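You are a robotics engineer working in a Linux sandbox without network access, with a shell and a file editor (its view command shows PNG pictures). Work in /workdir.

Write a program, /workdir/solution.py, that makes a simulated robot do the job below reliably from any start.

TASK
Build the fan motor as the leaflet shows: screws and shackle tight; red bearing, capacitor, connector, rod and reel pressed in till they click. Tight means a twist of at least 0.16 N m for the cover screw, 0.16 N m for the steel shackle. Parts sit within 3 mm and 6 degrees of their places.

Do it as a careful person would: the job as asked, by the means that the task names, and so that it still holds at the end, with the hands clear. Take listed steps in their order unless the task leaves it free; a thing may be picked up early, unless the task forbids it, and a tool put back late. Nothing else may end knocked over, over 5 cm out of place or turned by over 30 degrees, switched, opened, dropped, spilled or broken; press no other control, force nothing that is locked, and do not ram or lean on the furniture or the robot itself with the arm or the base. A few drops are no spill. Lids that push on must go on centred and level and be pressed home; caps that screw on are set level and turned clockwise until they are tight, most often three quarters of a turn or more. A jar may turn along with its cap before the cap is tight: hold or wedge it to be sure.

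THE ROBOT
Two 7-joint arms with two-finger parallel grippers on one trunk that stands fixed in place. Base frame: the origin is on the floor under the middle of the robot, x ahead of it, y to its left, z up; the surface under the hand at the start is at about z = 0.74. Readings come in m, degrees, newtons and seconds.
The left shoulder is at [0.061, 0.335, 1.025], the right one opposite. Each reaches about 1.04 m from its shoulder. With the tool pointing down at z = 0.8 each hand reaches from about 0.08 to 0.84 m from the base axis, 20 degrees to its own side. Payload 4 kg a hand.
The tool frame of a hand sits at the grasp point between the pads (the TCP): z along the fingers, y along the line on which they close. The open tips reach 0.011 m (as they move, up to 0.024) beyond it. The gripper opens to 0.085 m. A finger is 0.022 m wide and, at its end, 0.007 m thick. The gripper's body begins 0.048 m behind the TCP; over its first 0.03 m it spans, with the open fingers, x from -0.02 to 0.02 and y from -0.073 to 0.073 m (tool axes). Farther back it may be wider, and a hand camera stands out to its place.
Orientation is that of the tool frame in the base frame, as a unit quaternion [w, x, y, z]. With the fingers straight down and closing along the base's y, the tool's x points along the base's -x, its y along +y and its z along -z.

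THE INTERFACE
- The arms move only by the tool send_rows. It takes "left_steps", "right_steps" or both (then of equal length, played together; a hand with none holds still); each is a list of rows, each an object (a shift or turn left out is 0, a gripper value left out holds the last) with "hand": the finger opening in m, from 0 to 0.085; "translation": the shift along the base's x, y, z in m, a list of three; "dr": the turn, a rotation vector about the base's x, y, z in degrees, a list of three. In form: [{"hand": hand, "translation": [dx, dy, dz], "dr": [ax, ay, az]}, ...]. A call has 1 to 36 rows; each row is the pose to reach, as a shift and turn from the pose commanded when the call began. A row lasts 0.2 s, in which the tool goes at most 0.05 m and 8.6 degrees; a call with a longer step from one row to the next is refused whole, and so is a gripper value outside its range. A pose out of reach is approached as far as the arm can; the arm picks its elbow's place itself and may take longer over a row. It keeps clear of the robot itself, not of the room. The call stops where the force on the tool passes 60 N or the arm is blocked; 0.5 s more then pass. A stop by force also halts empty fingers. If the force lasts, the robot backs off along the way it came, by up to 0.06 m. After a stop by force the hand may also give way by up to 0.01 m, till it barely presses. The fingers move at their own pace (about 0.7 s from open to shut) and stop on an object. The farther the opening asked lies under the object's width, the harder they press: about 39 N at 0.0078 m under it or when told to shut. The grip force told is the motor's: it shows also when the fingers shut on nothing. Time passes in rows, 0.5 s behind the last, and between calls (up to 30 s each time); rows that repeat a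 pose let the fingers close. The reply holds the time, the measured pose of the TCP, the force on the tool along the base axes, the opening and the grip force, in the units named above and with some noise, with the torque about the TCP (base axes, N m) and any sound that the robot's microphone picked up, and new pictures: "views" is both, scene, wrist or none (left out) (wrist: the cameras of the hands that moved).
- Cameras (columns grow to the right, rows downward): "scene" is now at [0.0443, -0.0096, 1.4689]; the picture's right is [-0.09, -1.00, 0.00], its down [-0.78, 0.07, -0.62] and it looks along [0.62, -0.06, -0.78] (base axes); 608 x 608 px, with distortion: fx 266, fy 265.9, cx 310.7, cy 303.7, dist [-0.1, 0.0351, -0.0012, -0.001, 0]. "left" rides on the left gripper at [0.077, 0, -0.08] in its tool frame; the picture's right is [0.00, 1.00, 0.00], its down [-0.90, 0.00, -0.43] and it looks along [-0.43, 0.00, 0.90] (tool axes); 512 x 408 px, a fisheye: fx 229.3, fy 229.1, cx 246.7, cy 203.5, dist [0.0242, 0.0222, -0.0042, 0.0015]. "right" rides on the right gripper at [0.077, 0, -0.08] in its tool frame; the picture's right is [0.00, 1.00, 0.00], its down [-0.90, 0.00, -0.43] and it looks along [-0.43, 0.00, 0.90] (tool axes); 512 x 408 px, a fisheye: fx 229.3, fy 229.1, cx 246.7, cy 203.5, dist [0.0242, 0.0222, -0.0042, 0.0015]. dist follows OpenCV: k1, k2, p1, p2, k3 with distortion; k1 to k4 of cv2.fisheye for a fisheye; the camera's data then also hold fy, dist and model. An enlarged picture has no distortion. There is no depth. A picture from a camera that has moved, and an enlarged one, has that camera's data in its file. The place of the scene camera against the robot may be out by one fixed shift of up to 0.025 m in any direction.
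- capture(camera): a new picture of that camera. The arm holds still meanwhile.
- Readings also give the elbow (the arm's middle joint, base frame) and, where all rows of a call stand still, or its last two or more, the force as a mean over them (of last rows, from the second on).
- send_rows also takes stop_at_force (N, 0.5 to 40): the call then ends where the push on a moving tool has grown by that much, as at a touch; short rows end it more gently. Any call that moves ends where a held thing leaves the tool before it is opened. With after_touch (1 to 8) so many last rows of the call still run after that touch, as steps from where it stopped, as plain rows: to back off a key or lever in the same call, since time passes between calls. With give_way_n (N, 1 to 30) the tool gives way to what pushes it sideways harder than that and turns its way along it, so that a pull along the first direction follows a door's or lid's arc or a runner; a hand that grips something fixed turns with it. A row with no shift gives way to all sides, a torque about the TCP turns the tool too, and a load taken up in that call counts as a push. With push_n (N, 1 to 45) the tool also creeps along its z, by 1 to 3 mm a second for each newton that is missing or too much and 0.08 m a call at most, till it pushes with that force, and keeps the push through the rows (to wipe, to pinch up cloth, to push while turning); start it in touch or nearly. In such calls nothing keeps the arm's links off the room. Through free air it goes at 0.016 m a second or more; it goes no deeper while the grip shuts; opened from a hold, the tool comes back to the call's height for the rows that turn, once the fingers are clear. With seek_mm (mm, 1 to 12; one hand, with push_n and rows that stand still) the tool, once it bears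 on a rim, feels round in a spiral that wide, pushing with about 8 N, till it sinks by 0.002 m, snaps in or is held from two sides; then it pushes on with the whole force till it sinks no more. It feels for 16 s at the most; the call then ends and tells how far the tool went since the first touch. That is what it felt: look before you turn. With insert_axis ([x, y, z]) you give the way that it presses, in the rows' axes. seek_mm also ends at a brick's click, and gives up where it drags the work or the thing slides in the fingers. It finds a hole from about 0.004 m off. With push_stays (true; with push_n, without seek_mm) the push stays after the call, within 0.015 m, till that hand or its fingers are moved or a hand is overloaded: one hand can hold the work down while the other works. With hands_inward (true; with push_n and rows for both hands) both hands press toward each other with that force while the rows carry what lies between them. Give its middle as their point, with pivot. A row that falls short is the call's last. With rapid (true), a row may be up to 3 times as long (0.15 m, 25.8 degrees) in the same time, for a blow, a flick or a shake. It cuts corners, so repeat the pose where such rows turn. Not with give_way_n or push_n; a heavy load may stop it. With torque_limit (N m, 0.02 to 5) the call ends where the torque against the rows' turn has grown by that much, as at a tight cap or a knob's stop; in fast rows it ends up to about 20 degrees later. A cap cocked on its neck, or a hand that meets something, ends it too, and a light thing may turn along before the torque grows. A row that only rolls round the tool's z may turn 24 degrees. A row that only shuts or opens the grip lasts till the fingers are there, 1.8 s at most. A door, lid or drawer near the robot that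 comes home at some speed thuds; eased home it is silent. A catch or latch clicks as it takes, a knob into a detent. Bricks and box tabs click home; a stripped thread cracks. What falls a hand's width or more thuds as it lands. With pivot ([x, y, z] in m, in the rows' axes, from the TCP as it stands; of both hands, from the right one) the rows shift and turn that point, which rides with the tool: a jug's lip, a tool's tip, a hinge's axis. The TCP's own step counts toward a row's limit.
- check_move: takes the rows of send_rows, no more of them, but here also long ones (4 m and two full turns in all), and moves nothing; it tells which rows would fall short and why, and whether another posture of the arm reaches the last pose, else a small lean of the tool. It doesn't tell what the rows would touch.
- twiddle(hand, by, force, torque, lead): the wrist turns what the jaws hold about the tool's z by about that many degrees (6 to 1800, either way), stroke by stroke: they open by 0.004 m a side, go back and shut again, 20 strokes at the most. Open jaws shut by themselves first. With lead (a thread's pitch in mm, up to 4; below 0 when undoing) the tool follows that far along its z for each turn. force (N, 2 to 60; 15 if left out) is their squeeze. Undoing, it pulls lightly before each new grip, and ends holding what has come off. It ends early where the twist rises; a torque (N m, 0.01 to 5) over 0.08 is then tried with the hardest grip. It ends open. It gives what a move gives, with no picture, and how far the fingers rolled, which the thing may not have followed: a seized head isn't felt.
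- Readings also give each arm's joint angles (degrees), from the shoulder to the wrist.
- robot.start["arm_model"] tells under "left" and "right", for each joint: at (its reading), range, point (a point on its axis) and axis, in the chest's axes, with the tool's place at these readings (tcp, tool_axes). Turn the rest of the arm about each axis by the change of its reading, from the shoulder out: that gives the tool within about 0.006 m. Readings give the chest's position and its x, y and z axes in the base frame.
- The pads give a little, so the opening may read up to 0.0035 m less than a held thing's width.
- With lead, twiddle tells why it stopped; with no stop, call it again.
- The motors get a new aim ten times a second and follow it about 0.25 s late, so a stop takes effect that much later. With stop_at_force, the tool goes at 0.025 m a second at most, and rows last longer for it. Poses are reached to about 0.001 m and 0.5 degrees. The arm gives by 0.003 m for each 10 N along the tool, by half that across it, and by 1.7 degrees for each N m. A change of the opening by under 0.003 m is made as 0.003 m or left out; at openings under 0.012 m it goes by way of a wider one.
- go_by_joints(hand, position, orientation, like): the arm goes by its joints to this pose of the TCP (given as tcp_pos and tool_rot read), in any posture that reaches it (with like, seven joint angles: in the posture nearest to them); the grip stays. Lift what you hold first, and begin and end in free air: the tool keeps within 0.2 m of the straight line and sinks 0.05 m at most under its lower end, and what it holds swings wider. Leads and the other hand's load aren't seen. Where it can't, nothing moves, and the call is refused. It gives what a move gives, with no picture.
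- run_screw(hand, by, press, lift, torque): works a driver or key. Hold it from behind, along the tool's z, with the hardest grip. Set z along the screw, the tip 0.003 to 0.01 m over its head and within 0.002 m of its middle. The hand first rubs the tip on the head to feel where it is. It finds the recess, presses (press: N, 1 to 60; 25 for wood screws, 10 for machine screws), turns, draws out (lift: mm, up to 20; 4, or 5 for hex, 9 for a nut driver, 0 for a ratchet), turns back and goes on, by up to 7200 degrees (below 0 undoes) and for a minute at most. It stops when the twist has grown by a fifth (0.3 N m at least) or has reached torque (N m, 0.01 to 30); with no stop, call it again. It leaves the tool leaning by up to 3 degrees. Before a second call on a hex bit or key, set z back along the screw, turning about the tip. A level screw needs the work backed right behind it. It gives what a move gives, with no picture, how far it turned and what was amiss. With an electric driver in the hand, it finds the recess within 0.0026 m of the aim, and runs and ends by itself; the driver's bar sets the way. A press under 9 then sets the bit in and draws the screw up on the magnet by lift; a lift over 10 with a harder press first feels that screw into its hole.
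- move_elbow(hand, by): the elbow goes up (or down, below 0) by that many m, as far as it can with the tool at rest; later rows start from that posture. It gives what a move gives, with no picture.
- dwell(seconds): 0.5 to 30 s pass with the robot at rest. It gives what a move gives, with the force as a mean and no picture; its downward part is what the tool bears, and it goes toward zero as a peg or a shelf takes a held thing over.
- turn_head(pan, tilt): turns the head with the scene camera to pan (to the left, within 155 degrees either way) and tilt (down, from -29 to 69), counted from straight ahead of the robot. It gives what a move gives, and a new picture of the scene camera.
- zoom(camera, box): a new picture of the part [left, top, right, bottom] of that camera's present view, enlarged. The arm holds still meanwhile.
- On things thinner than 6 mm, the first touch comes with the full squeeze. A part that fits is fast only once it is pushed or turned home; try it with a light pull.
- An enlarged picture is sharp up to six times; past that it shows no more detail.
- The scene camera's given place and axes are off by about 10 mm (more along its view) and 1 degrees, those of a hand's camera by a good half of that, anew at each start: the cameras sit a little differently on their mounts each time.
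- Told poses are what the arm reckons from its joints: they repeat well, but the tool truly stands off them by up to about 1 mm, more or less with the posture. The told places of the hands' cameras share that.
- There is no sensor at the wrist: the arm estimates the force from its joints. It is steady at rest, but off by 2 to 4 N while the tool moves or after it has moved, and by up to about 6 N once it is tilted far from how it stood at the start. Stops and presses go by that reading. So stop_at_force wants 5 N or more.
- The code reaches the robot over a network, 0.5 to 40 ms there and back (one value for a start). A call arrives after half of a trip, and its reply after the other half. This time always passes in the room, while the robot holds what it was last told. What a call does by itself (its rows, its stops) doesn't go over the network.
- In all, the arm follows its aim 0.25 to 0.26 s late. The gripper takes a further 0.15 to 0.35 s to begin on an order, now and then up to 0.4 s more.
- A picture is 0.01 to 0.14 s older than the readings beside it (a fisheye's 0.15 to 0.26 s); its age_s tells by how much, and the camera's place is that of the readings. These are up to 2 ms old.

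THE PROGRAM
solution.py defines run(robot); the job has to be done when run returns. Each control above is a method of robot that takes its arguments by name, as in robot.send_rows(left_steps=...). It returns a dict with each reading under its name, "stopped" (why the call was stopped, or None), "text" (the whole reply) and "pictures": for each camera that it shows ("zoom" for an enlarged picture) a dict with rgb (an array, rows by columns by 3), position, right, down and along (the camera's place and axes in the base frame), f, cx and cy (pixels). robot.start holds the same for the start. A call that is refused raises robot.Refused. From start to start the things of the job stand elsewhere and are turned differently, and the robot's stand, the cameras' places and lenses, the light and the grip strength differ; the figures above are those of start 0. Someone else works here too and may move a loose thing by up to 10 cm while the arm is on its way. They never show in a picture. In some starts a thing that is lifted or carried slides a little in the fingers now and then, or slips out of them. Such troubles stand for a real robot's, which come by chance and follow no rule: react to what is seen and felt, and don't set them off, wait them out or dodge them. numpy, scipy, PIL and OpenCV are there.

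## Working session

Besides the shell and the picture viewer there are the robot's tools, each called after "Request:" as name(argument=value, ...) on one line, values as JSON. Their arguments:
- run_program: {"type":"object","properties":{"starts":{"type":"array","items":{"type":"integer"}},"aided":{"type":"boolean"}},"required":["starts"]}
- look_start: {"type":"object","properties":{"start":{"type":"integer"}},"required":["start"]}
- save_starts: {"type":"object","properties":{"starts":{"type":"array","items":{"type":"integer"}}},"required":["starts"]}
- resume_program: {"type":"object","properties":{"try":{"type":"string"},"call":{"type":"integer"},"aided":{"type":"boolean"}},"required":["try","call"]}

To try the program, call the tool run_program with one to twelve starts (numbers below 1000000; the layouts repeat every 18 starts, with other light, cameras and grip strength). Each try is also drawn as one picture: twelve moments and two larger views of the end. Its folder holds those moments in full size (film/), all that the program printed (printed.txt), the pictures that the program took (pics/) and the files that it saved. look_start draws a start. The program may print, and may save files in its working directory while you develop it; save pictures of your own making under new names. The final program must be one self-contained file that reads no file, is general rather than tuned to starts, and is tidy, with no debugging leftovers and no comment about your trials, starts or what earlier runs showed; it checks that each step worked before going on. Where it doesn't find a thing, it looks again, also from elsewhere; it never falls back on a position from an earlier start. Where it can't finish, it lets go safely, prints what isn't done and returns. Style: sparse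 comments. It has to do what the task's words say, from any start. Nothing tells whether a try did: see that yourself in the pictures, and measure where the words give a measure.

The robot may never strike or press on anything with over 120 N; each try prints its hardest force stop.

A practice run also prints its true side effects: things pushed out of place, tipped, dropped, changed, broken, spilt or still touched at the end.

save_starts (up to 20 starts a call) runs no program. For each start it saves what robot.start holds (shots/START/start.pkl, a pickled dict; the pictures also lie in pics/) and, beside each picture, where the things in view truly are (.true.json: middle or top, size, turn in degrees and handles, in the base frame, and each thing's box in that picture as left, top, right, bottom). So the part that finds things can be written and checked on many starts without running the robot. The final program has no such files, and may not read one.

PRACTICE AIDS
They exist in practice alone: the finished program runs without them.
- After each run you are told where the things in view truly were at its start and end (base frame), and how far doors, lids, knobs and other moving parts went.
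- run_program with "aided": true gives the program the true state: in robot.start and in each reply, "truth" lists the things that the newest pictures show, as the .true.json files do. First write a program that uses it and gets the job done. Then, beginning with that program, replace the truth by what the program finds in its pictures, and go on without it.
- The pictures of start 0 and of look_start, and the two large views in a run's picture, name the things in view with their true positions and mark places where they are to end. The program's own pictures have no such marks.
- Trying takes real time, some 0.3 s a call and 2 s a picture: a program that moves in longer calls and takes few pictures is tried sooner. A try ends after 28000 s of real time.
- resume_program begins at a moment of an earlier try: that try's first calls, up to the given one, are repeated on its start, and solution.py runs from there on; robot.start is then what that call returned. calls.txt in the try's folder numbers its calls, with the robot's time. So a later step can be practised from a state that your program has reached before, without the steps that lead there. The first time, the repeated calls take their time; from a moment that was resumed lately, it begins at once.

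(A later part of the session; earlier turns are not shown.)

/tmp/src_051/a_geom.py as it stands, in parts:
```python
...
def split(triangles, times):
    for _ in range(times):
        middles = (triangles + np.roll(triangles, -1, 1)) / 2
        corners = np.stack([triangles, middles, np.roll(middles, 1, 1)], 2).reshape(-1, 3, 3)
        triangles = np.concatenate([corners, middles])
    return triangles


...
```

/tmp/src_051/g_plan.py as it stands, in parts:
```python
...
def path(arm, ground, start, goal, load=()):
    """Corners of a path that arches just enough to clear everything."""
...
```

View /workdir/runs/051_start161/film.png

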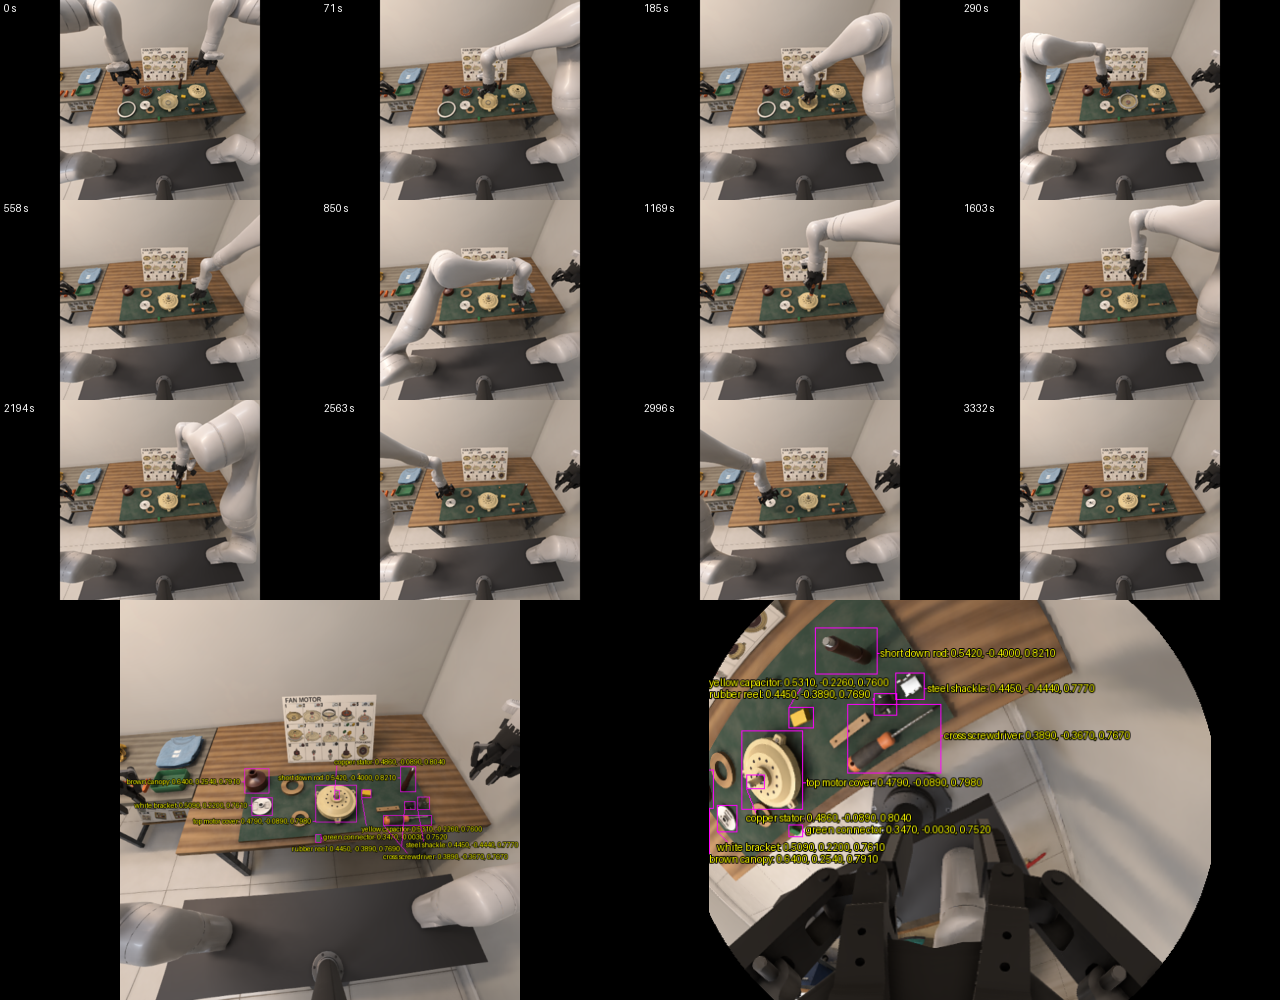

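```bash
cd /workdir; python3 - <<'EOF'
import glob,json,re
from PIL import Image, ImageDraw
z=sorted(glob.glob('runs/051_start161/pics/*.png'),key=lambda f:int(re.search(r'/(\d+)_',f).group(1)))
print(len(z),z[-3:])
pick=z[-108::6][:18] if len(z)>108 else z[-18:]
M=Image.new('RGB',(6*230,3*230))
for k,f in enumerate(pick):
    im=Image.open(f).convert('RGB').resize((230,230)); ImageDraw.Draw(im).text((3,3),f.split('/')[-1],fill='yellow'); M.paste(im,(k%6*230,k//6*230))
M.save('/tmp/m161.png')
S=(152,155,158,159)
M=Image.new('RGB',(4*380,3*380))
for k,s in enumerate(S):
    z=sorted(glob.glob(f'runs/051_start{s}/pics/*.png'),key=lambda f:int(re.search(r'/(\d+)_',f).group(1)))
    fl=sorted(glob.glob(f'runs/051_start{s}/film/*.png')); print(s,len(z),fl[-3:])
    im=Image.open(f'runs/051_start{s}/film.png').convert('RGB')
    M.paste(im.crop((200,660,460,920)).resize((380,380)),(k*380,0)); M.paste(im.crop((700,600,1100,1000)).resize((380,380)),(k*380,380))
    M.paste(Image.open(z[-1]).convert('RGB').resize((380,380)),(k*380,760))
M.save('/tmp/mend.png')
EOF
ls runs/051_start152
```

```text
363 ['runs/051_start161/pics/1858_zoom.png', 'runs/051_start161/pics/1615_zoom.png', 'runs/051_start161/pics/1396_zoom.png']
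152 319 ['runs/051_start152/film/09_1586s.png', 'runs/051_start152/film/10_2058s.png', 'runs/051_start152/film/11_2434s.png']
155 247 ['runs/051_start155/film/09_1441s.png', 'runs/051_start155/film/10_1871s.png', 'runs/051_start155/film/11_2192s.png']
158 323 ['runs/051_start158/film/09_1726s.png', 'runs/051_start158/film/10_2355s.png', 'runs/051_start158/film/11_2549s.png']
159 275 ['runs/051_start159/film/09_1487s.png', 'runs/051_start159/film/10_1925s.png', 'runs/051_start159/film/11_2331s.png']
calls.txt
film
film.png
pics
printed.txt
solution.py
```

View /tmp/m161.png

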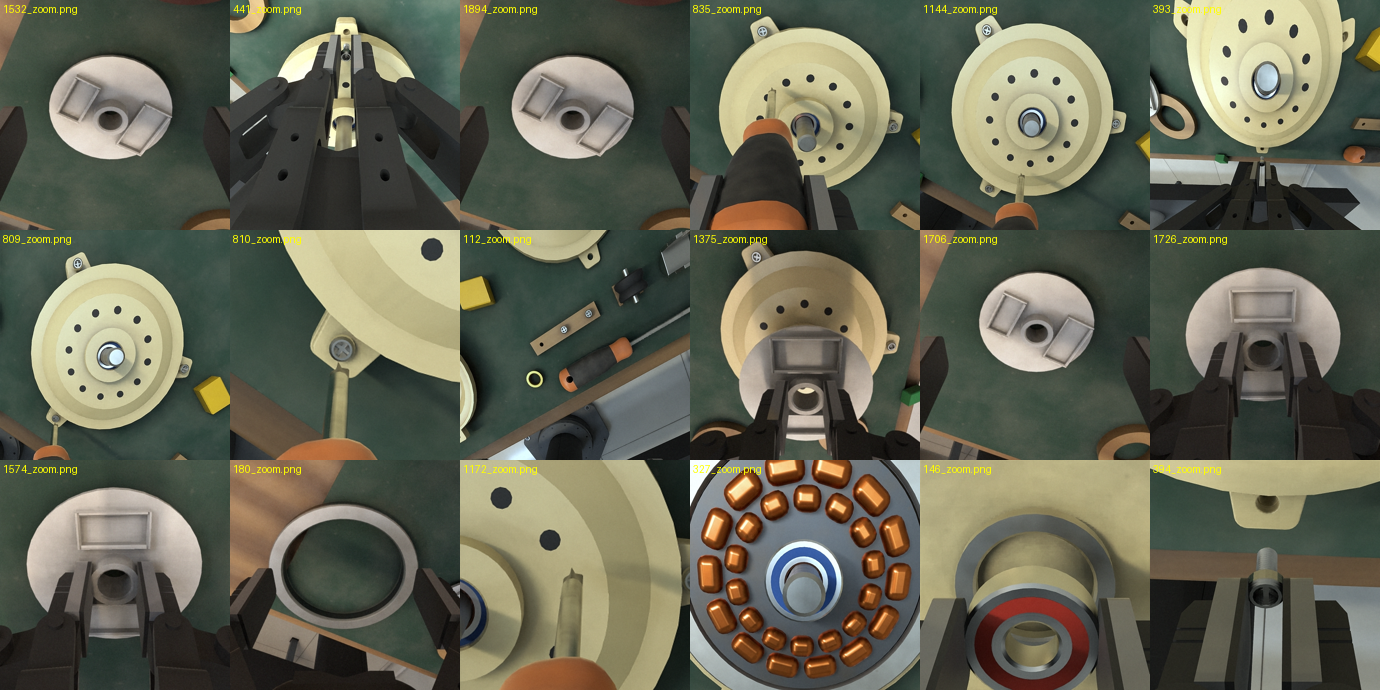

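View /tmp/mend.png

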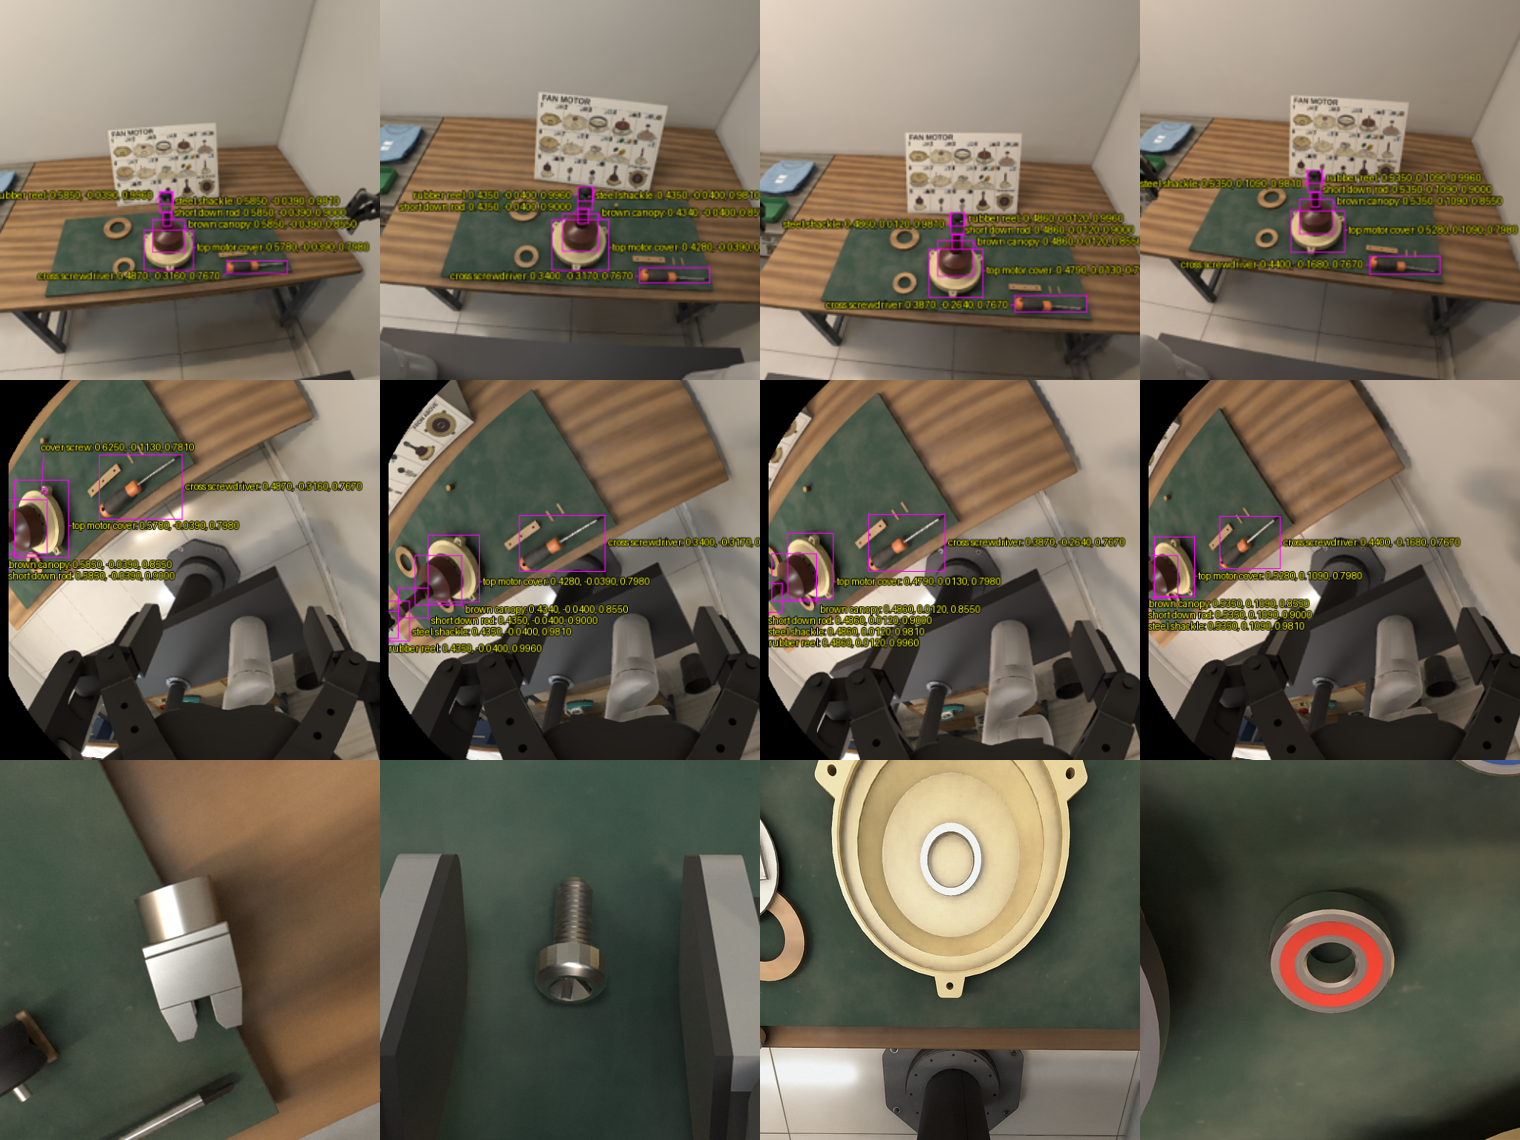

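```bash
cd /workdir; python3 - <<'EOF'
import glob,os
from PIL import Image, ImageDraw
n=lambda f:int(os.path.basename(f).split('_')[0])
z=[f for f in sorted(glob.glob('runs/051_start161/pics/*.png'),key=n) if n(f)>=1335][:24]
M=Image.new('RGB',(6*230,4*230))
for k,f in enumerate(z):
    im=Image.open(f).convert('RGB').resize((230,230)); ImageDraw.Draw(im).text((3,3),os.path.basename(f),fill='red'); M.paste(im,(k%6*230,k//6*230))
M.save('/tmp/m161.png')
EOF
sed -n 110,198p src/j_job.py | grep -v "#dev"; grep -n "def measure" -A22 src/h_look.py | grep -v "#dev"
```

```text
        if step.proud and self.clicks() == clicks:
            self.press(arm, name, seat)
            self.presses[name] += 1
        if self.clicks() > clicks:
            self.home.add(name)
        elif self.presses[name] > 3:
            print(f"The {name} was pressed four times, but no click was heard.")
            self.home.add(name)
        return False

    def clicks(self):
        return sum(arm.clicks for arm in self.arms)

    def insert(self, arm, step, on_host):
        """Lowers the load into a seat on its host, and returns that seat."""
        shape = SHAPES[step.name]
        large = shape.radius > 55 and step.name != "rod"
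        for _ in range(3):
            seat, ground = self.places[step.host] @ on_host, self.bench.relief()
            tool = seat @ arm.load.pose.inv()
            aside = -0.9 * shape.high[1] * large * flat(tool.R[:, 0])
            over = 18 + max(step.entries[0], *(-ground.widened(6).gap(seat(shape.skin) + shift) for shift in (aside, 0)))
            self.travel(arm, tool + aside + over * Z)
            self.measure_motor(arm)
            if step.host != "cover" and (step.host != "base" or not large):
                middle = (self.places[step.host] @ on_host)(shape.middle)
                self.measure(arm, step.host, np.r_[middle[:2], self.bench.relief().widened(6).at(middle)], 32)
            self.gauge(arm)
            if (self.lower_screw(arm, on_host) if step.name in SCREWS
                    else self.lower(arm, step, self.places[step.host] @ on_host @ arm.load.pose.inv(), over)):
                return self.places[step.host] @ on_host
            arm.move(arm.aim.at_height(tool.p[2] + over), step=15)
        raise Trouble(f"the {step.name} does not go into its place")

    def lower(self, arm, step, tool, over):
        hand_down = -clearance(self.bench.relief(FLANKED.get(step.name)), tool.R, tool.p, arm.load.width, 0.5)[0]
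        if hand_down > step.drop + 1.5:
            raise Trouble(f"the fingers are in the way of the {step.name}")
        end, enough = max(hand_down - 0.5, -3), max(hand_down * (step.drop > 1), step.proud, 0) + 1.8
        arm.move(tool + over * Z, step=15)
        if all(arm.feel(tool + (step.entries[0] + 6) * Z, force) > 3 for force in (10, 13)):
            return False
        for entry, below in zip(step.entries, step.entries[1:] + (None,)):
            arm.settle(tool + (entry + 3) * Z)
            height, limit = (end, enough) if below is None else (below + 3, below + 4.5)
            for force, seek in ((7, 0), (11, 0), (0, 3), (11, 0), (0, 2), (11, 0)):
                if force:
                    arm.feel(arm.aim.at_height(tool.p[2] + height), force)
                else:
                    reply = arm.send([arm.aim] * 4, push_n=12, seek_mm=seek, insert_axis=[0, 0, -1])
                if not self.holds(arm):
                    raise Trouble(f"the {step.name} has left the fingers")
                if arm.pose.p[2] - tool.p[2] < limit:
                    break
            else:
                return False
        if step.name in CLICKING and hand_down < -1:
            touching = arm.aim
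            self.push_home(arm, step.name, 27)
            arm.move(touching.at_height(arm.pose.p[2] - 1), step=3)
        return True

    def push_home(self, arm, name, force):
        """The bracket tilts under a push on one of its pockets, and the part clicks in only if it leans along."""
        clicks = arm.clicks
        arm.push(force)
        if name in POCKETS and arm.clicks <= clicks:
            bracket = self.places["bracket"]
            outward = unit(flat(bracket(POCKETS[name] * Y) - bracket.p))
            arm.rock(bracket.p + 12 * outward, outward)

    def sound_ear(self, arm, on_cover, along):
        """Touches an ear beside its hole with the screw's foot, which tells how far that is from the camera."""
        seat, load = self.places["cover"] @ on_cover + 6 * along, arm.load
        arm.move(seat @ load.pose.inv() + 22 * Z, seat @ load.pose.inv() + 12 * Z, step=15)
        arm.feel(seat @ load.pose.inv() + 2 * Z)
        high, ray = arm.pose(load.pose.p)[2] - seat.p[2] - 7, load.pose.p - arm.camera.p
        arm.move(arm.aim + 5 * Z)
        held = load.pose - ray * np.clip(high, -3.5, 3.5) * (abs(high) < 4.3) / min(arm.pose.R[2] @ ray, -0.4 * norm(ray))
        arm.load = load._replace(pose=held, pictured=held)

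    def lower_screw(self, arm, on_cover):
        """Sets a screw in the upper cover's hole, and draws that cover along till the screw finds the lower hole."""
        name, ground, cover = arm.load.name, self.bench.relief(), self.places["cover"]
226:    def measure_motor(self, arm):
227-        anchor = "cover" if "cover" in self.mounted else "base"
228-        shape, before = SHAPES[anchor], self.places[anchor]
229-        view = self.sight(arm, anchor, before(shape.middle), 100)
230-        found = fit_level([view], shape, before)
233-        self.move_motor(found @ before.inv())
234-
235:    def measure(self, arm, name, point, radius):
236-        """Measures a mounted part closely round a point."""
237-        view, before = self.sight(arm, name, point, radius), self.places[name]
238-        spin = 0.01 if name in ("bracket", "shackle") else 1e3
239-        found = refine([view], SHAPES[name], before, 2.2, (1e3, 1e3, spin, 0.05, 0.05, 100))
242-        if name == "cover":
243-            self.move_motor(Pose(found.p - before.p))
244-        else:
245-            self.places[name] = found
```

View /tmp/m161.png

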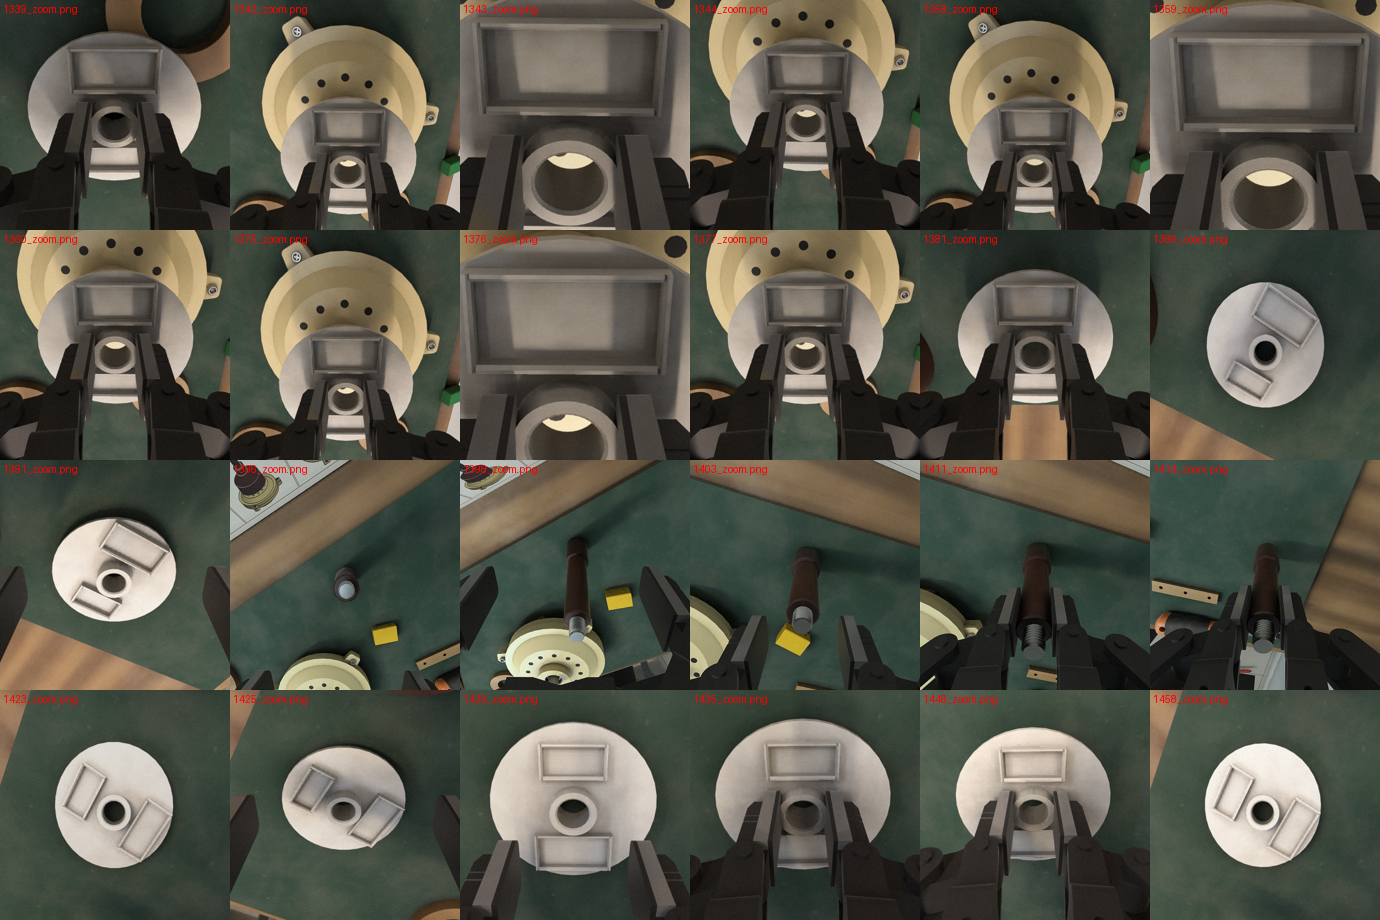

